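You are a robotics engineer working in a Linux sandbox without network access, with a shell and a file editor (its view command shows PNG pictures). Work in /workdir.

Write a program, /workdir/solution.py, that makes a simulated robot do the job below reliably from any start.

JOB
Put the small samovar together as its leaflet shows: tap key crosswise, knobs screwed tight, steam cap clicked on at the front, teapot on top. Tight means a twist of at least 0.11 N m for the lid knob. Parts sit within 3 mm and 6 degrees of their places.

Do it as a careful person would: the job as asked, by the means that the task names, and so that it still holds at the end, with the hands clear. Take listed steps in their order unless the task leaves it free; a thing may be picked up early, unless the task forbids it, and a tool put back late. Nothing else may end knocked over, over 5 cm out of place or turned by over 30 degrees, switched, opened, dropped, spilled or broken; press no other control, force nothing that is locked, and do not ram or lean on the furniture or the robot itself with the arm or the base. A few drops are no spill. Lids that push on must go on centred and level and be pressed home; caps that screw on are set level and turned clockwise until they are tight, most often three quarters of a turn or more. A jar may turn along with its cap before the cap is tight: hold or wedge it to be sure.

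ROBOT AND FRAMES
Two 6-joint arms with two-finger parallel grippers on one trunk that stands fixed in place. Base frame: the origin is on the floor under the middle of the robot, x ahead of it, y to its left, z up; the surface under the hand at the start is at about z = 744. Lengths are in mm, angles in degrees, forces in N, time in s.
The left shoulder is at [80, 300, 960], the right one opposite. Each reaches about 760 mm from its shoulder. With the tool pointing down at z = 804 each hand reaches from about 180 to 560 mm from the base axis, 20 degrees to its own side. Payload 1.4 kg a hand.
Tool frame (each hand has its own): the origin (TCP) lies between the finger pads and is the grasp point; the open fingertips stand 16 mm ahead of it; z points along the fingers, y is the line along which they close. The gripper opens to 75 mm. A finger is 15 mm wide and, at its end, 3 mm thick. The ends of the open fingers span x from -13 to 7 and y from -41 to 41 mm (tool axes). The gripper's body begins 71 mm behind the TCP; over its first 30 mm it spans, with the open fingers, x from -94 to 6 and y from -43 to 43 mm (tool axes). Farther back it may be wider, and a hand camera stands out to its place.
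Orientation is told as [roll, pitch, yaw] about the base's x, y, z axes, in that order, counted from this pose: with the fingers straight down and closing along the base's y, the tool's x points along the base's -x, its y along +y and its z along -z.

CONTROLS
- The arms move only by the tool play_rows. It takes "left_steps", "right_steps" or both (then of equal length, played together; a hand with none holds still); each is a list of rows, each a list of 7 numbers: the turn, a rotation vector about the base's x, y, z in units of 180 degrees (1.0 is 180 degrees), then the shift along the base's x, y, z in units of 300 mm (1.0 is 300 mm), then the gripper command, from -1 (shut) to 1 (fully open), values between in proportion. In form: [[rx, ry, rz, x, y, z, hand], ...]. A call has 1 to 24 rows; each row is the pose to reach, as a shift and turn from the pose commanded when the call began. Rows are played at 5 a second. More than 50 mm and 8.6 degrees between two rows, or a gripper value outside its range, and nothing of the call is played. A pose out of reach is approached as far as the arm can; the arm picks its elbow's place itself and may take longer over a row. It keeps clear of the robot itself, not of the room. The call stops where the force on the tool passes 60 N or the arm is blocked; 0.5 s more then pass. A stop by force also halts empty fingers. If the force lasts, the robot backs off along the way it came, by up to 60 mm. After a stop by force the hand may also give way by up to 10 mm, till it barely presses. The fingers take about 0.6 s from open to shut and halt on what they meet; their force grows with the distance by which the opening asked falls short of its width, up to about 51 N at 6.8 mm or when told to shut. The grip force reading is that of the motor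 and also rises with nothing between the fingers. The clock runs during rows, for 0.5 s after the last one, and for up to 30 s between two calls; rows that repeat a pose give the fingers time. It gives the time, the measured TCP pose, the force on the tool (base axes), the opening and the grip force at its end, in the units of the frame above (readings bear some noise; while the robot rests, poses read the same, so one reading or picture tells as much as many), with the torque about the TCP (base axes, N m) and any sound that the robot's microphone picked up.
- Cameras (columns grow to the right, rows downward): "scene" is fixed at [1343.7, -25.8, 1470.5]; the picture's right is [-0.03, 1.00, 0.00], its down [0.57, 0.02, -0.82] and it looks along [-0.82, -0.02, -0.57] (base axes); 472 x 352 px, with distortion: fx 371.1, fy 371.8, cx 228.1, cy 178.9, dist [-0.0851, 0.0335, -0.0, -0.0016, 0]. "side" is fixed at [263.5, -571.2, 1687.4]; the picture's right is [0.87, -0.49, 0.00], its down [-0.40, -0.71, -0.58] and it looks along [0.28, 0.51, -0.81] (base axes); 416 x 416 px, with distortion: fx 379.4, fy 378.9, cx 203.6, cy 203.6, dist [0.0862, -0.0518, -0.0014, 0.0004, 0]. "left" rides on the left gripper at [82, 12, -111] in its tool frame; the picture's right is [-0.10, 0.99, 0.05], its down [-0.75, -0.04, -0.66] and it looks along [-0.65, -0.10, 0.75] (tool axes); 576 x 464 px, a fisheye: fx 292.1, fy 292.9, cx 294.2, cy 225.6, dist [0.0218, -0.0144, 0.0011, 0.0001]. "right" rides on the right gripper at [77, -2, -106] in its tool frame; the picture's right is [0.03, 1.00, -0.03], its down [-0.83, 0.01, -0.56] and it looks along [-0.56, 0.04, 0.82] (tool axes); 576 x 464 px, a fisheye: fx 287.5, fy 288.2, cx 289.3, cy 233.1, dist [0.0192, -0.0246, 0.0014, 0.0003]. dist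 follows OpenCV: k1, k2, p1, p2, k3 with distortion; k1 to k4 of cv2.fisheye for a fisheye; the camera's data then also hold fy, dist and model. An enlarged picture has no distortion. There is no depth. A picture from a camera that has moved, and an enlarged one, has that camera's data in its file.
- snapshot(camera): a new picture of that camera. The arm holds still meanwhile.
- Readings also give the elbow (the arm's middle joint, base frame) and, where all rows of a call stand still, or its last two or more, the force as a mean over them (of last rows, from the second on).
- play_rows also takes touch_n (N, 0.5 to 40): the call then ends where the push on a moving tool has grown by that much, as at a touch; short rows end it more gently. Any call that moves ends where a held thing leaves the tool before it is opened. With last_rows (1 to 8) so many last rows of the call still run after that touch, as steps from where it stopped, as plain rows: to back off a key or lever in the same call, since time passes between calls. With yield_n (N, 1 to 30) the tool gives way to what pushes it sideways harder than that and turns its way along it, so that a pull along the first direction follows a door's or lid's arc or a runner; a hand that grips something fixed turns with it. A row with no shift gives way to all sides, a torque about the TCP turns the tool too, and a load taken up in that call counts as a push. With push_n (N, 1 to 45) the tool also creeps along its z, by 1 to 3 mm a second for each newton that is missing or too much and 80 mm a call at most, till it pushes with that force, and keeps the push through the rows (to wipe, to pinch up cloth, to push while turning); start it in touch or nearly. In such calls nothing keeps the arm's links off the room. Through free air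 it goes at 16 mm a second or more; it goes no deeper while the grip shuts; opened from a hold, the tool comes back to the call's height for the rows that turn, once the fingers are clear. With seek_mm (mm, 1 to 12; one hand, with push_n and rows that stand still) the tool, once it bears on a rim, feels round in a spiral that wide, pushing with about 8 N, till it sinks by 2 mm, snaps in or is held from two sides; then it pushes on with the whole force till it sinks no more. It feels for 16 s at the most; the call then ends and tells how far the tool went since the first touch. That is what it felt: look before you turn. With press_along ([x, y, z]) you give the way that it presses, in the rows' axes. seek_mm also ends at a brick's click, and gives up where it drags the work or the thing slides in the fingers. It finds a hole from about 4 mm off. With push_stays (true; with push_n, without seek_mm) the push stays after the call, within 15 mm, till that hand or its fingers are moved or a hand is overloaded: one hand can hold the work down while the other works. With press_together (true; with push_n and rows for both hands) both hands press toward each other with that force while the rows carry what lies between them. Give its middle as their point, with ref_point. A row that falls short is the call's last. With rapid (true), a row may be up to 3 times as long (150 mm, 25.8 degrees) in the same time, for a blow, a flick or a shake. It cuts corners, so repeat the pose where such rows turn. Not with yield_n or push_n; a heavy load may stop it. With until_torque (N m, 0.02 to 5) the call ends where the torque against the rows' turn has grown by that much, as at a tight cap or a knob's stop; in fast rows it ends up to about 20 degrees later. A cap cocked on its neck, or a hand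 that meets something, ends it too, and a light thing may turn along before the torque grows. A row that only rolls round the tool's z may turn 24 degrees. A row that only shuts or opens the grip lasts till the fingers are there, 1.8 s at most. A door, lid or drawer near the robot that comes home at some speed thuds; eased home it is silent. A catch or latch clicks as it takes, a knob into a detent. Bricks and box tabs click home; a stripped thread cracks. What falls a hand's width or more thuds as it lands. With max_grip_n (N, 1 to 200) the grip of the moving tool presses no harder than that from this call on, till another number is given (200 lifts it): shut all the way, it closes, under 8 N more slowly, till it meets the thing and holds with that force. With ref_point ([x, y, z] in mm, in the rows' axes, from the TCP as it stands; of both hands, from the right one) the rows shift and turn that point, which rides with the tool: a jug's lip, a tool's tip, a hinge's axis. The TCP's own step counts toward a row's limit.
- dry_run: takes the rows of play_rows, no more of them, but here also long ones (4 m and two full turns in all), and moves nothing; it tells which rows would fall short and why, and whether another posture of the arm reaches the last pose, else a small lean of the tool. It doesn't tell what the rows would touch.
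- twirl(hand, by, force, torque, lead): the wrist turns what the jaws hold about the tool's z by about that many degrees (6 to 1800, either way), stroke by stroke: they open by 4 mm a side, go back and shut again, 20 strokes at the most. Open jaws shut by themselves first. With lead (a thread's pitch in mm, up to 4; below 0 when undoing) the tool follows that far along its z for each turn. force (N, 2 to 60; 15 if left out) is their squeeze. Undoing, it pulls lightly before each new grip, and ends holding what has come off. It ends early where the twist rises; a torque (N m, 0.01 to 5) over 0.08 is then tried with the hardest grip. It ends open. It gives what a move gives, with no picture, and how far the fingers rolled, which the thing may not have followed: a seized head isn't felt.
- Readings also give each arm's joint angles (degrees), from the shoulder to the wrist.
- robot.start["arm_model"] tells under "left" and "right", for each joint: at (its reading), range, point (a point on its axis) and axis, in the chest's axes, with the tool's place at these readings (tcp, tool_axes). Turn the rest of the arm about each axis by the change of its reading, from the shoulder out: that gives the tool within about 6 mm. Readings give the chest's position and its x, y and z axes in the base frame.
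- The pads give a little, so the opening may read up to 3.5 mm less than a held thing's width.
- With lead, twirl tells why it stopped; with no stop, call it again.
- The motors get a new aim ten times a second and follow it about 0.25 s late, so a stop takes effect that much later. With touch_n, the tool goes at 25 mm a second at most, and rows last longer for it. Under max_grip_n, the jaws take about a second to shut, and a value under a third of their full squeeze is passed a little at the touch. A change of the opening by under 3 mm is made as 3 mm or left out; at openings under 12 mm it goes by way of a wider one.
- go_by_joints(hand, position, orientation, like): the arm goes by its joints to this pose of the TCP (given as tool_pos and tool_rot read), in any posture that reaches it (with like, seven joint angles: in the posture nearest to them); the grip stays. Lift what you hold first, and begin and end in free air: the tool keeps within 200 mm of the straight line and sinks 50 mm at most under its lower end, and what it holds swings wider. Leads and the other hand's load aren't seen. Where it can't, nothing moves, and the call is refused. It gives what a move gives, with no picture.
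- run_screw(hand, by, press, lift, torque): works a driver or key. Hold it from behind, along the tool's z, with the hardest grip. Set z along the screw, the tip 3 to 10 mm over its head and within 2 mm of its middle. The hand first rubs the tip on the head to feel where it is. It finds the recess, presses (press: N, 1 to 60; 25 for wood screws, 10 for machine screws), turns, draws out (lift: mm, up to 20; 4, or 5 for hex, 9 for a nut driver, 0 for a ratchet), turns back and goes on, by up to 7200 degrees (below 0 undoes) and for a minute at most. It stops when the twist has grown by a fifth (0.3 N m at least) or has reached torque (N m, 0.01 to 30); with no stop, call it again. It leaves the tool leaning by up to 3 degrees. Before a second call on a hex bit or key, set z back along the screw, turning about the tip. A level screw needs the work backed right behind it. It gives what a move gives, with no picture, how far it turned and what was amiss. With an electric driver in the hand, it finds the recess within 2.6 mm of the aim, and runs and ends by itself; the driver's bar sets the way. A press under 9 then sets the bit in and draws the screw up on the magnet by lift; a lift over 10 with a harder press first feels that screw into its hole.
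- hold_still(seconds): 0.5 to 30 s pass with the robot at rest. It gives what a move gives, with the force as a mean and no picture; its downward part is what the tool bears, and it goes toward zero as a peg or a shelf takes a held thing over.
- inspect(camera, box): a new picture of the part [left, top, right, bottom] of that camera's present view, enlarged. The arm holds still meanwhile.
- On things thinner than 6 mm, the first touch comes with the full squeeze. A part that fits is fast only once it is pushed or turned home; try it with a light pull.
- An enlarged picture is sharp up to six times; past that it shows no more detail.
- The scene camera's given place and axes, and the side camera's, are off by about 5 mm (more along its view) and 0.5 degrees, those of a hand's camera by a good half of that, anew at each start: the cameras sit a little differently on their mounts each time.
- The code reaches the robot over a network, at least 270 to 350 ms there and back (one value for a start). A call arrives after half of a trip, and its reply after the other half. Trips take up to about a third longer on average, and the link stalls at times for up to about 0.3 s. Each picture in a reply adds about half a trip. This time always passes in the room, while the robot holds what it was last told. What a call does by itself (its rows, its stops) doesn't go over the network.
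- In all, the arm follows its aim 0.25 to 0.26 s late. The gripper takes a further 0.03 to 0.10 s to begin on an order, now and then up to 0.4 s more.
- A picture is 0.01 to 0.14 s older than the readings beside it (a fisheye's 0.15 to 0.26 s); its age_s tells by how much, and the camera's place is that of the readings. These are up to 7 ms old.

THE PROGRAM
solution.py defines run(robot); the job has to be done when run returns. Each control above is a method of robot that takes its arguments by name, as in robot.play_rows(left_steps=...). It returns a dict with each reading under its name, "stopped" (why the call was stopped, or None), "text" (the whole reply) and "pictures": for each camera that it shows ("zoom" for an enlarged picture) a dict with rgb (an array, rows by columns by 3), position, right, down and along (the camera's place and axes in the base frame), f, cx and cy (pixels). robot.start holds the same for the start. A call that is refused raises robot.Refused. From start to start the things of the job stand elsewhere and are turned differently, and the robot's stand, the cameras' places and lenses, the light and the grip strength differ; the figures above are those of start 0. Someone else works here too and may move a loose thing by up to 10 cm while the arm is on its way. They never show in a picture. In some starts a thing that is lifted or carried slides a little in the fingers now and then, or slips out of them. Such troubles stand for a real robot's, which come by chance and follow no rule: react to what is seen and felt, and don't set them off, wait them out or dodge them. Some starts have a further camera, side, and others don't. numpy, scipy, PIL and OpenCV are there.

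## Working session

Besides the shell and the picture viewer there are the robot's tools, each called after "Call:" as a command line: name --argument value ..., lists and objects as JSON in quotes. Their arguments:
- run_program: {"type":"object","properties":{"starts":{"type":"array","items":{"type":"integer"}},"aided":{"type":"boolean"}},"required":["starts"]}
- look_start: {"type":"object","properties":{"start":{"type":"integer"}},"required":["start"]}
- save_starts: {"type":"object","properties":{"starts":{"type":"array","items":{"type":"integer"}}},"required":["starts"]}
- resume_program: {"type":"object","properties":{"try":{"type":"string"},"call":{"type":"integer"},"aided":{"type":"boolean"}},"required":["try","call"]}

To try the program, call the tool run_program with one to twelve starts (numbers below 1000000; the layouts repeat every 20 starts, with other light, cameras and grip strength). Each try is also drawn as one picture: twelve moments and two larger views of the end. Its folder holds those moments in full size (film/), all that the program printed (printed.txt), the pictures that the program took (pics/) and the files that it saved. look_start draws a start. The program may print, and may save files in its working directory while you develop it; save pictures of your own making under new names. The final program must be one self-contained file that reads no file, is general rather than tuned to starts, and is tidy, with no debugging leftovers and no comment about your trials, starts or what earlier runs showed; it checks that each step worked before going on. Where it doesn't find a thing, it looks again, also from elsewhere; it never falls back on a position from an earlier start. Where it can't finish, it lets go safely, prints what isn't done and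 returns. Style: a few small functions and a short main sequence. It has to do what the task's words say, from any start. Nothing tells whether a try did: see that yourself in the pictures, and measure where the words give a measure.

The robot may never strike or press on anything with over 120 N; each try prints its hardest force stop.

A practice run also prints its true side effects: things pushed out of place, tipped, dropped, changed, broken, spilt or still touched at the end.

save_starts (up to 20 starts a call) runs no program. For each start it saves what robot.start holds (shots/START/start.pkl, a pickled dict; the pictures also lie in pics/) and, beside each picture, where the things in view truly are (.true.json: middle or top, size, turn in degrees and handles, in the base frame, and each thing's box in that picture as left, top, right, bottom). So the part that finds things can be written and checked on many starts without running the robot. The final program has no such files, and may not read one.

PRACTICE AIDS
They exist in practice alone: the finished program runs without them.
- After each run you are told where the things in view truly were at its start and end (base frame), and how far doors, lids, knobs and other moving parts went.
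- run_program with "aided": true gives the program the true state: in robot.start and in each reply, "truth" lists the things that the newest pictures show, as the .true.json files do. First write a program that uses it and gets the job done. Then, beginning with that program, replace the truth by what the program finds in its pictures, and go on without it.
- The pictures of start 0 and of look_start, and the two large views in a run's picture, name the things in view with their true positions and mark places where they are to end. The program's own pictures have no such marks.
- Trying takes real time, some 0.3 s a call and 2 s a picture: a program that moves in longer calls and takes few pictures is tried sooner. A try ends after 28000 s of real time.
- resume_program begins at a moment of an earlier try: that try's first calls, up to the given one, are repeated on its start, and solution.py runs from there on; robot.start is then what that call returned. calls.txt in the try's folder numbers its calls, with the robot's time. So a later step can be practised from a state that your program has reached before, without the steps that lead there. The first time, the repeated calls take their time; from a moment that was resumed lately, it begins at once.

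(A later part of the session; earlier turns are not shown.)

```bash
cd /workdir && ls -la . src dev tools && wc -l src/* && cat src/a_geometry.py src/b_dev.py
```

```text
.:
total 104
drwxr-xr-x  9 agent agent  4096 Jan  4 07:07 .
drwxr-xr-x 22 root  root   4096 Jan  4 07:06 ..
drwxr-xr-x  3 agent agent  4096 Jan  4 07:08 dev
drwxr-xr-x  2 agent agent  4096 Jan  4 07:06 pics
drwxr-xr-x 29 agent agent  4096 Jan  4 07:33 runs
drwxr-xr-x 62 agent agent  4096 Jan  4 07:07 shots
-rw-r--r--  1 agent agent 67206 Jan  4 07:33 solution.py
drwxr-xr-x  2 agent agent  4096 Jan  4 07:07 src
drwxr-xr-x  3 agent agent  4096 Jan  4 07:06 start0
drwxr-xr-x  2 agent agent  4096 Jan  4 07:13 tools

dev:
total 92
drwxr-xr-x 3 agent agent 4096 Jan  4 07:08 .
drwxr-xr-x 9 agent agent 4096 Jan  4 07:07 ..
drwxr-xr-x 2 agent agent 4096 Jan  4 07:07 __pycache__
-rw-r--r-- 1 agent agent 3974 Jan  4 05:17 bundle.py
-rw-r--r-- 1 agent agent 1628 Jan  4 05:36 calib.py
-rw-r--r-- 1 agent agent  187 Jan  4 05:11 core.py
-rw-r--r-- 1 agent agent  262 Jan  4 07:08 ed.py
-rw-r--r-- 1 agent agent 1049 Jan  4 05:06 geo.py
-rw-r--r-- 1 agent agent 5518 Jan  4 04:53 lib.py
-rw-r--r-- 1 agent agent 7477 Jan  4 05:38 models.py
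-rw-r--r-- 1 agent agent 2703 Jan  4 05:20 params.json
-rw-r--r-- 1 agent agent 1259 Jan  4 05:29 proxy.py
-rw-r--r-- 1 agent agent  393 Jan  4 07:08 r1.py
-rw-r--r-- 1 agent agent 1008 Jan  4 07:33 r2.py
-rw-r--r-- 1 agent agent 5318 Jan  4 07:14 rig.py
-rw-r--r-- 1 agent agent 2387 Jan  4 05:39 t_find.py
-rw-r--r-- 1 agent agent 1739 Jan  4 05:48 t_plan.py
-rw-r--r-- 1 agent agent  887 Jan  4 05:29 t_survey.py
-rw-r--r-- 1 agent agent  888 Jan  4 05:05 truth.py
-rw-r--r-- 1 agent agent 1653 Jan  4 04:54 vis.py

src:
total 92
drwxr-xr-x 2 agent agent  4096 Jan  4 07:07 .
drwxr-xr-x 9 agent agent  4096 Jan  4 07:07 ..
-rw-r--r-- 1 agent agent  9038 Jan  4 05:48 a_geometry.py
-rw-r--r-- 1 agent agent   478 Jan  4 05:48 b_dev.py
-rw-r--r-- 1 agent agent 12750 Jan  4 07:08 c_vision.py
-rw-r--r-- 1 agent agent  9157 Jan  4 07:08 d_arm.py
-rw-r--r-- 1 agent agent  6431 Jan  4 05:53 e_world.py
-rw-r--r-- 1 agent agent  9510 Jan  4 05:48 f_plan.py
-rw-r--r-- 1 agent agent  8344 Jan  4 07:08 g_sight.py
-rw-r--r-- 1 agent agent  5172 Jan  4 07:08 h_steps.py

tools:
total 20
drwxr-xr-x 2 agent agent 4096 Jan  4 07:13 .
drwxr-xr-x 9 agent agent 4096 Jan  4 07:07 ..
-rwxr-xr-x 1 agent agent  202 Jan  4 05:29 build.sh
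-rw-r--r-- 1 agent agent  488 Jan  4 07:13 fits.py
-rw-r--r-- 1 agent agent  527 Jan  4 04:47 mont.py
  236 src/a_geometry.py
   12 src/b_dev.py
  244 src/c_vision.py
  181 src/d_arm.py
  117 src/e_world.py
  181 src/f_plan.py
  170 src/g_sight.py
  132 src/h_steps.py
 1273 total
"""Puts the small samovar together in the order of its leaflet.

Every part is a simple solid model. Its outline is fitted to enlarged pictures of the hands' cameras, which tells where
the part lies from the fingers, whatever the motors read. Lengths are in mm, angles in degrees, poses are 4 x 4 matrices.
"""
import copy
import heapq
import itertools
from functools import cached_property, lru_cache

import cv2
import numpy as np
from scipy.spatial import ConvexHull
from scipy.spatial.transform import Rotation

UP = np.array([0.0, 0.0, 1.0])
HANDS = ("left", "right")
norm = np.linalg.norm


class Trouble(Exception):
    """A step has not worked."""


# ---------------------------------------------------------------- poses

def rot(vector):
    return Rotation.from_rotvec(np.radians(vector)).as_matrix()


def rotvec(R):
    return np.degrees(Rotation.from_matrix(R[:3, :3]).as_rotvec())


def pose(R=np.eye(3), at=(0, 0, 0)):
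    T = np.eye(4)
    T[:3, :3], T[:3, 3] = R, at
    return T


def shift(x=0.0, y=0.0, z=0.0):
    return pose(at=(x, y, z))


def spin(angle):
    return pose(rot(angle * UP))


def inv(T):
    return pose(T[:3, :3].T, -T[:3, :3].T @ T[:3, 3])


def apply(T, points):
    return np.asarray(points, float) @ T[:3, :3].T + T[:3, 3]


def unit(v):
    return v / (norm(v, axis=-1, keepdims=True) + 1e-12)


def wrap(angle, period=360):
    return (angle + period / 2) % period - period / 2


def heading(v):
    return np.degrees(np.arctan2(v[1], v[0]))


def angle_between(a, b):
    return np.degrees(np.arctan2(norm(np.cross(a, b)), np.dot(a, b)))


def swing(a, b):
    """The least rotation that takes direction a to direction b."""
    return rot(unit(np.cross(a, b)) * angle_between(a, b))


def moved(T, step):
    """T shifted by step[:3] and turned about its own origin by step[3:], both in the outer axes."""
    return pose(rot(step[3:]) @ T[:3, :3], T[:3, 3] + step[:3])


def raised(T, height):
    return shift(z=height) @ T


def gap(A, B):
    """The step that moves pose A to pose B."""
    return np.r_[B[:3, 3] - A[:3, 3], rotvec(B[:3, :3] @ A[:3, :3].T)]


# ---------------------------------------------------------------- solids
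# A solid has a bounding ball, a signed distance and edges. An edge is a row of: its two ends, the normals of its two
# faces, whether it is convex and whether it is a crease.

class Lathe:
    """A profile of (radius, height), running anticlockwise, turned about an axis.

    A third number in a corner says whether the corner shows as a line; without it, sharp corners do.
    """

    def __init__(self, profile, at=(0, 0, 0), axis=UP, sides=40):
        self.corners, self.sides = profile, sides
        self.profile = np.array([c[:2] for c in profile], float)
        self.frame = pose(swing(UP, unit(np.array(axis, float))), at)
        self.low, self.high = self.profile[:, 1].min(), self.profile[:, 1].max()
        self.centre = apply(self.frame, (self.low + self.high) / 2 * UP)
        self.radius = np.hypot(self.profile[:, 0].max(), (self.high - self.low) / 2)

    @cached_property
    def edges(self):
        def ring(radius, height, offset=0.0):
            a = (np.arange(self.sides) + offset) * 2 * np.pi / self.sides
            return np.c_[radius * np.cos(a), radius * np.sin(a), np.full(self.sides, height)]

        def add(a, b, n1, n2, convex, crease):
            R = self.frame[:3, :3]
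            rows.append(np.c_[apply(self.frame, a), apply(self.frame, b), n1 @ R.T, n2 @ R.T,
                              np.tile([convex, crease], (self.sides, 1))])

        rows, ahead = [], np.roll(self.profile, -1, 0)
        along = unit(ahead - self.profile)
        for i, corner in enumerate(self.corners):
            (r0, z0), (r1, z1) = along[i - 1], along[i]
            if corner[0] > 0:
                crease = corner[2] if len(corner) > 2 else r0 * r1 + z0 * z1 < 0.9
                add(ring(*corner[:2]), ring(*corner[:2], 1), ring(z0, -r0, 0.5), ring(z1, -r1, 0.5),
                    r0 * z1 - z0 * r1 > -1e-6, crease)
            if z1 > 0.05:
                add(ring(*corner[:2]), ring(*ahead[i]), ring(z1, -r1, -0.5), ring(z1, -r1, 0.5), True, False)
        return np.vstack(rows)

    @cached_property
    def field(self):
        size = np.ceil([4 * (self.high - self.low) + 240, 4 * self.profile[:, 0].max() + 120]).astype(int)
        mask = np.zeros(size, np.uint8)
        cv2.fillPoly(mask, [np.round(64 * (self.profile - [0, self.low - 30])).astype(np.int32)], 1, shift=4)
        return (cv2.distanceTransform(1 - mask, cv2.DIST_L2, 5) - np.maximum(
            cv2.distanceTransform(mask, cv2.DIST_L2, 5) - 1, 0)) / 4

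    def distance(self, points):
        q = apply(inv(self.frame), points)
        row, column = 4 * (q[..., 2] - self.low + 30) + 0.5, 4 * np.hypot(q[..., 0], q[..., 1]) + 0.5
        i, k = np.clip(row, 0, self.field.shape[0] - 1), np.minimum(column, self.field.shape[1] - 1)
        return self.field[i.astype(int), k.astype(int)] + np.maximum(abs(row - i), column - k) / 4


class Hull:
    """The convex solid round some points."""

    def __init__(self, points):
        points = np.array(points, float)
        hull = ConvexHull(points)
        self.planes = np.unique(hull.equations.round(5), axis=0)
        self.centre = (points.min(0) + points.max(0)) / 2
        self.radius = norm(points - self.centre, axis=1).max()
        normal = hull.equations[:, :3]
        self.edges = np.array([
            np.r_[points[np.delete(hull.simplices[i], k)].ravel(), normal[i], normal[j], 1, normal[i] @ normal[j] < 0.9]
            for i, around in enumerate(hull.neighbors) for k, j in enumerate(around)
            if i < j and normal[i] @ normal[j] < 0.9999])

    def distance(self, points):
        return (points @ self.planes[:, :3].T + self.planes[:, 3]).max(-1)


def box(xs, ys, zs):
    return Hull(list(itertools.product(xs, ys, zs)))


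def rod(a, b, radius, end_radius=None, ends=1):
    """A round bar from a to b; ends tells whether its ends show as lines."""
    length = norm(np.subtract(b, a))
    profile = [(0, 0), (radius, 0, ends), (end_radius or radius, length, ends), (0, length)]
    return Lathe(profile, a, np.subtract(b, a), 24)


def tube(points):
    """A bent bar through points of (x, y, z, radius)."""
    return [rod(a[:3], b[:3], a[3], b[3], 0) for a, b in zip(points, points[1:])]


class Shape:
    """A thing made of solids.

    Its marks are the solids that show how an otherwise round thing is turned. Its bulk only takes up room.
    """

    def __init__(self, *solids, marks=(), bulk=()):
        self.solids = [*solids, *marks, *bulk]
        self.edges = np.vstack([s.edges for s in (*solids, *marks)])
        self.core = Shape(*solids) if marks else self
        self.marks = Shape(*marks, bulk=solids) if marks else None
        corners = np.vstack([self.edges[:, :3], self.edges[:, 3:6]])
        self.centre = (corners.min(0) + corners.max(0)) / 2
        self.corners = corners[ConvexHull(corners).vertices]
        self.radius = norm(self.corners - self.centre, axis=1).max()

    @cached_property
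    def balls(self):
        """Rows of (x, y, z, radius) that fill the thing."""
        step = self.radius / 4.5
        grid = self.centre + step * np.array(list(itertools.product(range(-5, 6), repeat=3)))
        depth = self.distance(grid)
        return np.c_[grid, 0.6 * step - np.maximum(depth, 0)][depth < 0.55 * step]

    @cached_property
    def skin(self):
        """Some points spread through the thing's material."""
        points = self.centre + self.radius * np.random.default_rng(0).uniform(-1, 1, (20000, 3))
        return points[self.distance(points) < 0][:80]

    def distance(self, points, reach=30.0):
        """The distance of each point from the thing, up to reach."""
        result = np.full(len(points), float(reach))
        for solid in self.solids:
            near = norm(points - solid.centre, axis=1) < solid.radius + reach
            if near.any():
                result[near] = np.minimum(result[near], solid.distance(points[near]))
        return result

    def hides(self, points, eye):
        """Which of the points the thing hides from the eye."""
        hidden = np.zeros(len(points), bool)
        way, length = unit(eye - points), norm(eye - points, axis=1)
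        for solid in self.solids:
            middle = ((solid.centre - points) * way).sum(1)
            half = solid.radius ** 2 - ((solid.centre - points) ** 2).sum(1) + middle ** 2
            half = np.sqrt(np.maximum(half, 0))
            first, last = np.maximum(middle - half, 0), np.minimum(middle + half, length)
            test = np.flatnonzero((last > first) & ~hidden)
            if len(test):
                steps = np.linspace(0, 1, int(np.clip(solid.radius, 12, 48))) ** 1.4
                depth = first[test, None] + (last - first)[test, None] * steps
                hidden[test] = solid.distance(points[test, None] + depth[..., None] * way[test, None]).min(1) < -0.4
        return hidden


import sys; sys.path.insert(0, '/workdir/dev')
import models as M
from functools import lru_cache
PAR = M.params()
SH = {n: M.build(n, PAR[n]) for n in PAR if n != 'fingers'}
@lru_cache(None)
def fingers(opening): return M.build('fingers', PAR['fingers'], opening)
BODY, KEY, LID, KNOB, CAP, CROWN, POT, POT_LID, BOARD = (SH[n] for n in 'body key lid knob cap crown pot potlid board'.split())
RING_BOARD = M.build('board', PAR['board'], 1)
RING = Shape(RING_BOARD.solids[-1])
```

```bash
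cd /workdir && cat src/c_vision.py
```

```text
# ---------------------------------------------------------------- pictures

class Lens:
    """A camera's data: turns points in the camera's axes into pixels."""

    def __init__(self, data):
        u, _, v = np.linalg.svd(np.array([data["right"], data["down"], data["along"]], float).T)
        self.pose = pose(u @ v, data["position"])
        self.focal = np.array([data["f"], data.get("fy", data["f"])])
        self.middle = np.array([data["cx"], data["cy"]])
        self.size = np.array(data["rgb"].shape[1::-1])
        self.model, self.dist = data.get("model"), data.get("dist")

    def pixels(self, points):
        if self.model == "fisheye":
            r = norm(points[..., :2], axis=-1, keepdims=True) + 1e-9
            angle = np.arctan2(r, points[..., 2:])
            flat = points[..., :2] / r * angle * np.polyval([*self.dist[3::-1], 1], np.minimum(angle, 1.5) ** 2)
        else:
            flat = points[..., :2] / np.maximum(points[..., 2:], 1e-3)
            if self.model == "radial":
                r2 = np.minimum((flat ** 2).sum(-1, keepdims=True), 1)
                flat = flat * (1 + self.dist[0] * r2 + self.dist[1] * r2 ** 2)
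        return flat * self.focal + self.middle


class Picture(Lens):
    """An enlarged picture. Its pose is the camera's in the frame in which things are fitted."""

    def __init__(self, data):
        super().__init__(data)
        self.rgb = data["rgb"]
        self.blockers, self.riders = [], 0
        self._fields = {}

    def project(self, points):
        return self.pixels(apply(inv(self.pose), points))

    def move(self, change):
        """Moves the camera, and with it the first blockers, which ride on its hand."""
        self.pose = change @ self.pose
        self.blockers = [(shape, change @ T if k < self.riders else T) for k, (shape, T) in enumerate(self.blockers)]

    def rays(self, pixels):
        flat = (np.asarray(pixels, float) - self.middle) / self.focal
        return unit(np.concatenate([flat, np.ones_like(flat[..., :1])], -1)) @ self.pose[:3, :3].T

    def scale(self, point):
        """Pixels to the millimetre at a point."""
        return self.focal[0] / max(apply(inv(self.pose), point)[2], 1)

    @cached_property
    def tones(self):
        return 20 * np.sqrt(self.rgb.astype(np.float32) + 12)

    @cached_property
    def smooth(self):
        return cv2.GaussianBlur(self.tones, (0, 0), 0.9)

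    def field(self, step):
        """How clear an edge is at each pixel and which way it runs, as a doubled angle, in a picture step times smaller."""
        if step not in self._fields:
            small = cv2.GaussianBlur(self.tones, (0, 0), 0.5 + 0.6 * step)[::step, ::step]
            gx, gy = cv2.Sobel(small, -1, 1, 0) / 8, cv2.Sobel(small, -1, 0, 1) / 8
            xx, yy, xy = (cv2.GaussianBlur((a * b).sum(2), (0, 0), 0.6) for a, b in ((gx, gx), (gy, gy), (gx, gy)))
            around = cv2.dilate(xx + yy, np.ones((5, 5), np.uint8))
            self._fields[step] = np.dstack([xx - yy, 2 * xy]) / (0.6 * (xx + yy) + 0.4 * around + 12)[..., None]
        return self._fields[step]


def outline(picture, shape, T, count=300):
    """About count evenly spread points on the lines of a shape that show in a picture, and the lines' directions."""
    eye = apply(inv(T), picture.pose[:3, 3])
    e = shape.edges
    view = eye - (e[:, :3] + e[:, 3:6]) / 2
    faces = ((e[:, 6:9] * view).sum(1) > 0).astype(int) + ((e[:, 9:12] * view).sum(1) > 0)
    rows = np.flatnonzero(np.where(faces == 2, e[:, 13], (faces == 1) * e[:, 12]))
    ends = picture.project(apply(T, e[rows, :6].reshape(-1, 2, 3)))
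    length = norm(np.diff(np.clip(ends, -20, picture.size + 20), axis=1)[:, 0], axis=1)
    length *= ((ends.max(1) > 0) & (ends.min(1) < picture.size)).all(1)
    total = np.cumsum(length)
    if not len(total) or total[-1] < 10:
        return np.zeros((0, 3)), np.zeros((0, 3))
    marks = np.arange(0.5, total[-1], max(total[-1] / count / 1.5, 2.0))
    k = np.searchsorted(total, marks)
    a, b = e[rows[k], :3], e[rows[k], 3:6]
    points = b + (a - b) * ((total[k] - marks) / length[k])[:, None]
    pixels = picture.project(apply(T, points))
    keep = ((pixels > 3) & (pixels < picture.size - 4)).all(1)
    for other, place in [(shape, T), *picture.blockers]:
        if keep.any():
            keep[keep] = ~other.hides(apply(inv(place) @ T, points[keep]), apply(inv(place), picture.pose[:3, 3]))
    return points[keep], unit(b - a)[keep]


def normals(picture, T, points, ways):
    """Where outline points lie in a picture, and the outline's normals there."""
    pixels = picture.project(apply(T, points))
    along = unit(picture.project(apply(T, points + 0.1 * ways)) - pixels)
    return pixels, along[:, ::-1] * [1, -1]


def edges_across(picture, pixels, across, reach):
    """The offsets along each normal, and at each offset how clear an edge peaks there and just where."""
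    offsets = np.arange(-reach - 2, reach + 3)
    grid = (pixels[:, None] + offsets[:, None] * across[:, None]).astype(np.float32)
    along = (across[:, None, ::-1] * [1, -1]).astype(np.float32)
    strips = [cv2.remap(picture.smooth, grid + s * along, None, cv2.INTER_LINEAR, borderMode=cv2.BORDER_REPLICATE)
              for s in (-2, 0, 2)]
    strip = sum(strips) / 3
    slope = norm(strip[:, 2:] - strip[:, :-2], axis=2) / 2
    sideways = norm(strips[2] - strips[0], axis=2)[:, 2:-2] / 4
    before, peak, after = slope[:, :-2], slope[:, 1:-1], slope[:, 2:]
    clear = peak ** 2 / (peak ** 2 + 6 + 6 * sideways ** 2) * ((peak >= before) & (peak > after) & (peak > 1))
    return offsets[2:-2] + 0.5 * (after - before) / np.maximum(2 * peak - before - after, 1e-3) * (clear > 0), clear


def pull(picture, T, points, ways, width):
    """For each outline point: how far off its likeliest edge lies, how far to trust that, and how a step would move it."""
    pixels, across = normals(picture, T, points, ways)
    offsets, clear = edges_across(picture, pixels, across, int(2.5 * width) + 1)
    likely = clear / (1 + (offsets / width) ** 2) ** 2
    best = np.arange(len(points)), likely.argmax(1)
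    world = apply(T, points)
    slope = np.stack([((picture.project(world + 0.01 * e) - pixels) * across).sum(1) / 0.01 for e in np.eye(3)], 1)
    return offsets[best], likely[best], np.c_[slope, np.radians(np.cross(world - T[:3, 3], slope))]


class Fit:
    """A fitted pose, how well the outline matches (0 to 1), how many points it has and how closely they fix the pose."""

    def __init__(self, T, match=0.0, points=0, information=np.zeros((6, 6))):
        self.pose, self.match, self.points, self.information = T, match, points, information


def refine(pictures, shape, T, prior, spread, widths=(4, 2.5, 1.5, 1.0), count=300):
    """Moves a pose till the shape's outline lies on the pictures' edges; spread tells how far prior may be off."""
    stiffness = np.diag(1 / np.square(spread)) if np.ndim(spread) == 1 else np.linalg.inv(spread)
    for width in widths:
        lines = [(p, *outline(p, shape, T, count)) for p in pictures]
        lines = [line for line in lines if len(line[1]) > 5]
        if not lines:
            return Fit(T)
        for _ in range(4):
            off, trust, slope = map(np.concatenate, zip(*(pull(p, T, points, ways, width) for p, points, ways in lines)))
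            weighted = slope.T * trust / (2.5 * width) ** 2
            information = weighted @ slope
            T = moved(T, np.linalg.solve(information + stiffness, weighted @ off + stiffness @ gap(T, prior)))
    return Fit(T, trust.mean(), len(trust), information)


def slide(picture, shape, T, reach, grain):
    """Slides a shape's outline over a picture by up to reach mm, in steps of about grain mm.

    Gives the score of every shift, and a function that tells which pixel the shape's centre has after a shift.
    """
    centre = apply(T, shape.centre)
    step = int(np.clip(round(grain * picture.scale(centre)), 1, 8))
    r = int(np.clip(reach * picture.scale(centre), step, picture.size.max()) / step)
    points, ways = outline(picture, shape, T, 110)
    scores = np.zeros((2 * r + 1, 2 * r + 1), np.float32)
    if len(points) > 12:
        pixels, across = normals(picture, T, points, ways)
        field = picture.field(step)
        first, second = (np.pad(field[..., k], r + 1) for k in (0, 1))
        for (u, v), (x, y) in zip(np.round(pixels / step).astype(int) + 1, across.astype(np.float32)):
            window = slice(v, v + 2 * r + 1), slice(u, u + 2 * r + 1)
            scores += first[window] * (x * x - y * y) + second[window] * (2 * x * y)
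        scores /= len(points) + 8
    return scores, picture.project(centre) + step * (np.moveaxis(np.indices(scores.shape)[::-1], 0, -1) - r)


def peaks(scores, count):
    """The places of the highest local maxima."""
    rows, columns = np.nonzero((scores >= cv2.dilate(scores, np.ones((5, 5), np.uint8))) & (scores > 0))
    order = np.argsort(-scores[rows, columns])[:count]
    return list(zip(rows[order], columns[order]))


def best_turn(picture, shape, T, turns):
    """Turns a pose about its own axis, within a range, till the shape's marks lie on the picture's edges."""
    def score(turn):
        points, ways = outline(picture, shape.marks, T @ spin(turn), 70)
        return pull(picture, T @ spin(turn), points, ways, 2.5)[1].sum() / (len(points) + 10) if len(points) else 0

    def matched_length(U):
        points, ways = outline(picture, shape.marks, U, 3000)
        return (pull(picture, U, points, ways, 1.0)[1] - 0.2).sum() if len(points) else 0

    step = np.clip(np.degrees(4 / picture.scale(T[:3, 3]) / shape.radius), 0.8, 3)
    angles = np.arange(-turns, turns, step)
    tops = [T @ spin(angles[k]) for _, k in peaks(np.array([[score(a) for a in angles]], np.float32), 6)]
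    return max([refine([picture], shape, U, U, [2, 2, 2, 1, 1, 2], (2, 1.2)).pose for U in tops] or [T], key=matched_length)


def candidates(picture, shape, guesses, reach, level):
    """Poses near the guessed ones at which the outline may lie, each with its guess, the likeliest first.

    With level, they keep the guesses' heights; else their distances from the camera.
    """
    found, eye = [], picture.pose[:3, 3]
    for T in guesses:
        scores, pixels = slide(picture, shape, T, reach, shape.radius / 40)
        line = apply(T, shape.centre) - eye
        for place in peaks(scores, 3):
            ray = picture.rays(pixels[place])
            turn = swing(line, ray)
            change = shift(*(ray * line[2] / ray[2] - line)) if level else pose(turn, eye - turn @ eye)
            found.append((scores[place], change @ T, change @ T if level else T))
    found.sort(key=lambda f: -f[0])
    return [(start, guess) for score, start, guess in found if score > 0.5 * found[0][0]]


def locate(pictures, shape, starts, spread, turns=0, merit=lambda fit: fit.match * fit.points / (fit.points + 10)):
    """The best fit of a shape from some candidates; spread gives how far a guess may be off."""
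    fits = [(refine(pictures[:1], shape.core if turns > 30 else shape, start, guess, spread(guess), (5, 3, 2), 160), guess)
            for start, guess in starts]
    if not fits:
        return Fit(np.eye(4))
    best, guess = max(fits, key=lambda f: merit(f[0]))
    T = best_turn(pictures[0], shape, best.pose, turns) if shape.marks and turns else best.pose
    guess = guess @ inv(best.pose) @ T
    return refine(pictures, shape, T, guess, spread(guess), (3, 2, 1.5, 1.0), 400)


def fit_near(picture, shape, guesses, reach, spread, turns=0, grain=0.05):
    """The best fit of a shape within reach of any guessed pose; grain is the share by which its distance is varied."""
    line = apply(guesses[0], shape.centre) - picture.pose[:3, 3]
    count = int(0.7 * reach / (grain * norm(line)))
    guesses = [shift(*(grain * k * line)) @ T for T in guesses for k in range(-count, count + 1)]
    starts = candidates(picture, shape.core if turns > 30 else shape, guesses, reach, level=False)
    return locate([picture], shape, starts[:6], lambda _: spread, turns)


def enlarge(robot, camera, lens, point, radius):
    """An enlarged picture of a ball, whose middle is given in the camera's axes."""
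    sideways = unit(np.cross([0, 1, 0], point))
    rim = lens.pixels(point + radius * np.array([sideways, -sideways, *np.outer([1, -1], unit(np.cross(point, sideways)))]))
    half = np.clip((rim.max(0) - rim.min(0)) / 2, lens.size.min() / 14, lens.size.min() * 0.4)
    middle = np.clip((rim.max(0) + rim.min(0)) / 2, half, lens.size - half)
    corners = np.round(np.r_[middle - half, middle + half]).astype(int).tolist()
    return Picture(robot.inspect(camera=camera, box=corners)["pictures"]["zoom"])
```

```bash
cd /workdir && cat src/d_arm.py src/e_world.py
```

```text
# ---------------------------------------------------------------- arms

DOWN = np.diag([-1.0, 1.0, -1.0])
LIMITS = np.array([[-148, -88, 24, -88, 2, -118], [173, 118, 175, 88, 178, 118]])
UPPER_ARM, FOREARM, WRIST, HAND_LENGTH, HAND_OFFSET = 264.0, 252.2, 74.0, 166.3, 44.0
WIDE_OPEN = 75.0


def aimed(bearing, lean, at=(0, 0, 0)):
    """A tool pose with level jaws, whose fingers point down and lean forward by lean toward a bearing."""
    return pose(rot(bearing * UP) @ rot([0, -lean, 0]) @ DOWN, at)


def posture(base, T):
    """For tool poses T of the arm at base: the degrees left to the nearest joint limit, the places of the elbow and
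    the wrist's two hinges, and the axes of the wrist's three joints."""
    x, z = T[..., :3, 0], T[..., :3, 2]
    hinge = T[..., :3, 3] - HAND_OFFSET * x - HAND_LENGTH * z - base
    out = unit(hinge * [1, 1, 0])
    across = np.cross(UP, out)
    pitch = np.arctan2(-z[..., 2], (z * out).sum(-1))
    ahead = out * np.cos(pitch)[..., None] - UP * np.sin(pitch)[..., None]
    wrist = hinge - WRIST * ahead
    r, h = (wrist * out).sum(-1) - 20, wrist[..., 2]
    bend = np.arccos(np.clip((r * r + h * h - UPPER_ARM ** 2 - FOREARM ** 2) / (2 * UPPER_ARM * FOREARM), -1, 1))
    lift = np.arctan2(h, r) + np.arctan2(FOREARM * np.sin(bend), UPPER_ARM + FOREARM * np.cos(bend))
    elbow = out * (20 + UPPER_ARM * np.cos(lift))[..., None] + UP * (UPPER_ARM * np.sin(lift))[..., None]
    pin = np.cross(across, ahead)
    roll = np.arctan2((np.cross(pin, x) * z).sum(-1), (pin * x).sum(-1))
    swivel = np.arctan2(out[..., 1], out[..., 0]) * -np.sign(base[1])
    sway = np.arcsin(np.clip((z * across).sum(-1), -1, 1))
    joints = np.degrees(np.stack([swivel, -lift, bend, pitch + lift - bend, sway, roll], -1)) + [0, 90, 13.8, -13.8, 90, 0]
    room = np.minimum((joints - LIMITS[0]) * [1, 1, 0.5, 1, 1, 1], LIMITS[1] - joints).min(-1)
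    return room, base + np.stack([elbow, wrist, hinge], -2), np.stack([across, pin, z], -1)


def glide(poses, base, length=8.0, angle=2.0):
    """Closely spaced poses through the given ones. The tool turns about the upright as the arm's joints allow."""
    path = [poses[0]]
    for A, B in zip(poses, poses[1:]):
        middle = heading(A[:3, 3] + B[:3, 3] - 2 * base)
        turn = wrap(heading(B[:, 1]) - 90 - middle) - wrap(heading(A[:, 1]) - 90 - middle)
        rest = rotvec(rot(-turn * UP) @ B[:3, :3] @ A[:3, :3].T)
        count = int(max(norm(B[:3, 3] - A[:3, 3]) / length, np.hypot(turn, norm(rest)) / angle)) + 1
        share = np.arange(1, count + 1)[:, None] / count
        stretch = np.tile(np.eye(4), (count, 1, 1))
        stretch[:, :3, :3] = rot(share * turn * UP) @ rot(share * rest) @ A[:3, :3]
        stretch[:, :3, 3] = A[:3, 3] + share * (B[:3, 3] - A[:3, 3])
        path += list(stretch)


class Arm:
    """One arm with its camera. Its pose is the motors' reading, put right by what its pictures have shown."""

    def __init__(self, robot, hand):
        self.robot, self.hand = robot, hand
        self.side = 1 if hand == "left" else -1
        self.base = np.array([60.0, 300.0 * self.side, 960.0])
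        self.offset, self.slack, self.doubt = np.zeros(3), np.zeros(3), np.diag([3.0, 2.0, 2.5]) ** 2
        self.held, self.hold, self.grip, self.knows_errors = None, None, WIDE_OPEN, False
        self.take_in(robot.start)
        self.lens = Lens(robot.snapshot(camera=hand)["pictures"][hand])
        self.mount = self.told_mount = inv(self.read) @ self.lens.pose
        self.finger_match = 0.15
        self.find_fingers()

    def find_fingers(self):
        """Puts the camera's place on the hand right by where it sees the fingers."""
        picture = self.look(self.pose[:3, 3], 58)
        (shape, T), = picture.blockers
        picture.blockers = []
        fit = fit_near(picture, shape, [T], 10, [3, 3, 3, 0.2, 0.2, 0.2], grain=0.015)
        if fit.match > self.finger_match:
            self.mount, self.finger_match = inv(fit.pose) @ T @ self.mount, fit.match

    def take_in(self, reply):
        turn = Rotation.from_euler("xyz", reply[f"{self.hand}_tool_rot"], degrees=True).as_matrix()
        self.read = pose(turn @ DOWN, reply[f"{self.hand}_tool_pos"])
        self.opening, self.reply = reply[f"{self.hand}_opening"], reply

    def error(self, T):
        return np.r_[self.offset, posture(self.base, T)[2] @ self.slack]

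    @property
    def pose(self):
        return moved(self.read, self.error(self.read))

    def reading_for(self, T):
        return moved(T, -self.error(moved(T, -self.error(T))))

    def learn_level(self, up, spread):
        """Learns the wrist's joint errors from a direction that was seen and is known to be the upright."""
        axes = posture(self.base, self.read)[2][:2]
        self.doubt = self.doubt + 0.02 * np.eye(3)
        error, weight = rotvec(swing(up, UP))[:2], np.linalg.inv(axes @ self.doubt @ axes.T + spread)
        if error @ weight @ error < 12:
            gain = self.doubt @ axes.T @ weight
            self.slack, self.doubt = self.slack + gain @ error, self.doubt - gain @ axes @ self.doubt

    def play(self, steps, **options):
        """Plays steps from the commanded pose. Tells why they were stopped, if they were."""
        rows = [[*(step[3:] / 180), *(step[:3] / 300), 2 * self.grip / WIDE_OPEN - 1] for step in steps]
        self.take_in(self.robot.play_rows(**{f"{self.hand}_steps": np.array(rows).tolist()}, **options))
        return self.reply["stopped"]

    def follow(self, path, pace=30.0, **options):
        """Moves along a path that begins at the tool, by up to pace mm a row, with a gentle start and end."""
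        readings = [self.read] + [self.reading_for(T) for T in path[1:]]
        sizes = [gap(A, B) for A, B in zip(readings, readings[1:])]
        way = np.r_[0, np.cumsum([max(norm(s[:3]) / pace, norm(s[3:]) / 7.5, 1e-6) for s in sizes])]
        speeds = np.ones(int(way[-1]) + 1 + (way[-1] > 1))
        speeds[[0, -1]] = 0.5
        marks = np.interp(np.cumsum(speeds) / speeds.sum() * way[-1], way, np.arange(len(way)))
        rows = [moved(readings[k], sizes[k] * (m - k)) for m in marks for k in [min(int(m), len(sizes) - 1)]]
        for first in range(0, len(rows), 24):
            stop = self.play([gap(rows[first - 1] if first else readings[0], T) for T in rows[first:first + 24]], **options)
            if stop:
                return stop
        return None

    def move(self, T):
        return self.follow(glide([self.pose, T], self.base), 12)

    def nudge(self, step):
        """Makes a short step. Gives the part of it that the tool has not followed."""
        before = self.pose
        self.play([step * share for share in np.linspace(0, 1, 3 + int(max(norm(step[:3]), 2 * norm(step[3:])) / 8))[1:]])
        return step - gap(before, self.pose)

    def settle(self, T, within=0.7, height=1.5):
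        """Moves to a pose close by and makes up for what the soft joints fall short. Tells whether the way was free."""
        behind = np.zeros(6)
        for _ in range(6):
            error = gap(self.pose, T)
            if norm(error[:2]) < within and abs(error[2]) < height and norm(error[3:]) < 1.2 * within:
                break
            error[2] *= abs(error[2]) > 0.6 * height
            behind += self.nudge(error * (0.75 if norm(error[:3]) > 9 else 1))
            if norm(behind[:3]) > 18:
                self.nudge(-0.8 * behind)
                return False
        return True

    def lower(self, T, mouth, firmness=14.0):
        """Lowers the tool to a pose in short steps, till it is held up. Gives the height that is left.

        It steers as long as it is higher than mouth, and gives up where it has stood still for firmness mm of steps.
        """
        stalled = 0.0
        while True:
            step = gap(self.pose, T)
            height = -step[2]
            if stalled > (firmness if height > 1.5 else 5) or height < -12:
                break
            step *= height > mouth - 3 and stalled < 6
            step[2] = -np.clip(0.5 * (height - mouth if height > mouth - 8 else height), 3, 10 if stalled < 4 else 3)
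            behind = -self.nudge(step)[2]
            stalled = stalled + behind if behind > -0.6 * step[2] else max(behind, 0)
        self.leaning = stalled
        return height

    def ease(self):
        """Takes back the push that lowering has left."""
        self.nudge(np.r_[self.leaning * UP, 0, 0, 0])
        self.leaning = 0.0

    def set_grip(self, opening, **options):
        before, self.grip = self.grip, float(np.clip(opening, 0, WIDE_OPEN))
        if options or self.grip != before:
            self.play([np.zeros(6)], **options)

    def look(self, point, radius):
        """An enlarged picture of a ball, which knows where the camera and the fingers are."""
        picture = enlarge(self.robot, self.hand, self.lens, apply(inv(self.pose @ self.mount), point), radius)
        self.read = picture.pose @ inv(self.told_mount)
        picture.pose = self.pose @ self.mount
        picture.blockers = [(fingers(round(self.opening)), self.pose)]
        return picture


# ---------------------------------------------------------------- things and where they are

BOARD_TOP = 9.0
TINTS = {"brass": lambda r, g, b: b < 0.62 * r,
         "dark": lambda r, g, b: (g < 125) & (b > 0.55 * r) & (b < 1.35 * r + 8),
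         "white": lambda r, g, b: (g > 70) & (b > 0.55 * r) & (b < 1.3 * r),
         "blue": lambda r, g, b: (b > 1.1 * r + 8) & (b > g)}


class Thing:
    """A thing on the table.

    period: the turn after which it looks the same, 0 if it is round; tilts: the ways it may lie; home: where to look
    first; grips: (height on its axis, width, turns about the axis) at which it may be taken; parent and seat: its place
    in the finished samovar; depth: how far it sinks into that place.
    """

    def __init__(self, name, shape, tint, period=0, tilts=(0,), home=None, grips=(), parent=None, seat=None, depth=0.0):
        self.name, self.shape, self.tint, self.period, self.tilts, self.home = name, shape, tint, period, tilts, home
        self.grips, self.parent, self.seat, self.depth = grips, parent, seat, depth
        self.pose, self.seated, self.sure, self.not_at = None, False, False, []
        self.squeeze = 30.0
        self.pad_depths = (9, 13) if len(tilts) > 1 else (9,)

    @property
    def centre(self):
        return apply(self.pose, self.shape.centre)

    @property
    def goal(self):
        return self.parent.pose @ self.seat

    def resting(self, tilt, turn, place):
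        """Its pose when it lies on a surface with its middle over a place."""
        R = rot(turn * UP) @ rot([tilt, 0, 0])
        middle = R @ self.shape.core.centre
        return pose(R, place - np.r_[middle[:2], (self.shape.corners @ R[2]).min() * (tilt > 0)])


class Bench:
    """The robot, the table's height and all things on the table."""

    def __init__(self, robot):
        self.robot, self.level, self.rng = robot, 744.0, np.random.default_rng(0)
        self.arms = [Arm(robot, hand) for hand in HANDS]
        self.fixed = {name: Lens(data) for name, data in robot.start["pictures"].items() if name not in HANDS}
        self.views = {}
        round_about = np.arange(0, 360, 10)
        self.body = Thing("samovar", BODY, "brass", 360)
        left, right = self.boards = [Thing("lid board", RING_BOARD, "blue", 360), Thing("teapot board", BOARD, "blue", 180)]
        self.key = Thing("tap key", KEY, "brass", 180, (0, 100), left, [(43, 6, (0, 180)), (43, 33, (90, 270))],
                         self.body, shift(0, -102.3, 65.3), 20)
        self.lid = Thing("lid", LID, "brass", 360, (0,), left, [(25.5, 49, round_about)], self.body, shift(z=145.5), 54)
        self.knobs = [Thing(f"lid knob {k + 1}", KNOB, "dark", 0, (0, 90), left, [(24, 22.6, round_about)],
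                            self.lid, shift(x, 0, 13), 10) for k, x in enumerate((-52, 52))]
        self.cap = Thing("steam cap", CAP, "brass", 0, (0, 90), right, [(11.5, 18.7, round_about)],
                         self.lid, shift(0, -48, 13), 8)
        self.crown = Thing("crown", CROWN, "brass", 0, (0,), right, [(36, 72, round_about)], self.lid, shift(z=31), 23)
        self.pot = Thing("teapot", POT, "white", 360, (0,), right, [(59, 46, round_about)], self.crown, shift(z=31), 7)
        self.pot_lid = Thing("teapot lid", POT_LID, "white", 0, (0, 127), right, [(26, 14.8, round_about)],
                             self.pot, shift(z=53), 7)
        self.parts = [self.key, self.lid, *self.knobs, self.cap, self.crown, self.pot, self.pot_lid]

    def standing(self, but=()):
        """The things whose places are known and that no hand holds."""
        return [t for t in (self.body, *self.boards, *self.parts)
                if t.pose is not None and t not in but and all(t is not arm.held for arm in self.arms)]

    def obstacles(self, but=(), with_boards=True):
        """Shapes and poses of all that the arms keep clear of."""
        found = [(t.shape, t.pose) for t in self.standing(but) if with_boards or t not in self.boards]
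        if not with_boards and self.boards[0].pose is not None:
            found.append((RING, self.boards[0].pose))
        return found + [(TRUNK, np.eye(4))]

    def free_places(self, thing, count=5):
        """Points on a board or on the table near a thing that are far from all other things and from the boards' edges."""
        grid = thing.centre + [(x, y, 0) for x in range(-120, 121, 15) for y in range(-120, 121, 15)]
        grid[:, 2] = [self.floor(p) for p in grid]
        flat = [all(self.floor(p + step) == p[2] for step in 24 * np.r_[np.eye(3), -np.eye(3)]) for p in grid]
        grid = grid[np.array(flat) & (grid[:, 0] > 270)]
        space = np.min([shape.distance(apply(inv(T), grid + 15 * UP), 60)
                        for shape, T in self.obstacles([thing], with_boards=False)], 0)
        merit, places = np.minimum(space, 60) - 0.15 * norm(grid - thing.centre, axis=1), []
        for point in grid[np.argsort(-merit)]:
            if len(places) < count and all(norm(point - p) > 45 for p in places):
                places.append(point)
        return places

    def floor(self, point):
        """The height of the board or table under a point."""
        on_board = any((abs(apply(inv(b.pose), [*point[:2], self.level])[:2]) < [105, 135]).all()
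                       for b in self.boards if b.pose is not None)
        return self.level + BOARD_TOP * on_board

    def grounded(self, thing, T, eye):
        """A pose moved along the line of sight till the thing rests on what is under it."""
        line = apply(T, thing.shape.centre) - eye
        drop = self.floor(eye + line) - apply(T, thing.shape.corners)[:, 2].min()
        return shift(*(line * drop / line[2])) @ T if thing.grips else T

    def update(self, thing, T):
        """Notes a thing's new pose; the parts that sit on it go along."""
        for part in self.parts:
            if part.seated and part.parent is thing:
                self.update(part, T @ inv(thing.pose) @ part.pose)
        thing.pose = T

    def blocked(self, picture, thing):
        """The picture, told which other things may hide this one."""
        view = copy.copy(picture)
        view.blockers = picture.blockers + [(a.held.shape, a.pose @ a.hold) for a in self.arms if a.held not in (None, thing)]
        view.riders = len(view.blockers)
        view.blockers += [(t.shape, t.pose) for t in self.standing([thing, *self.boards])]
        return view
```

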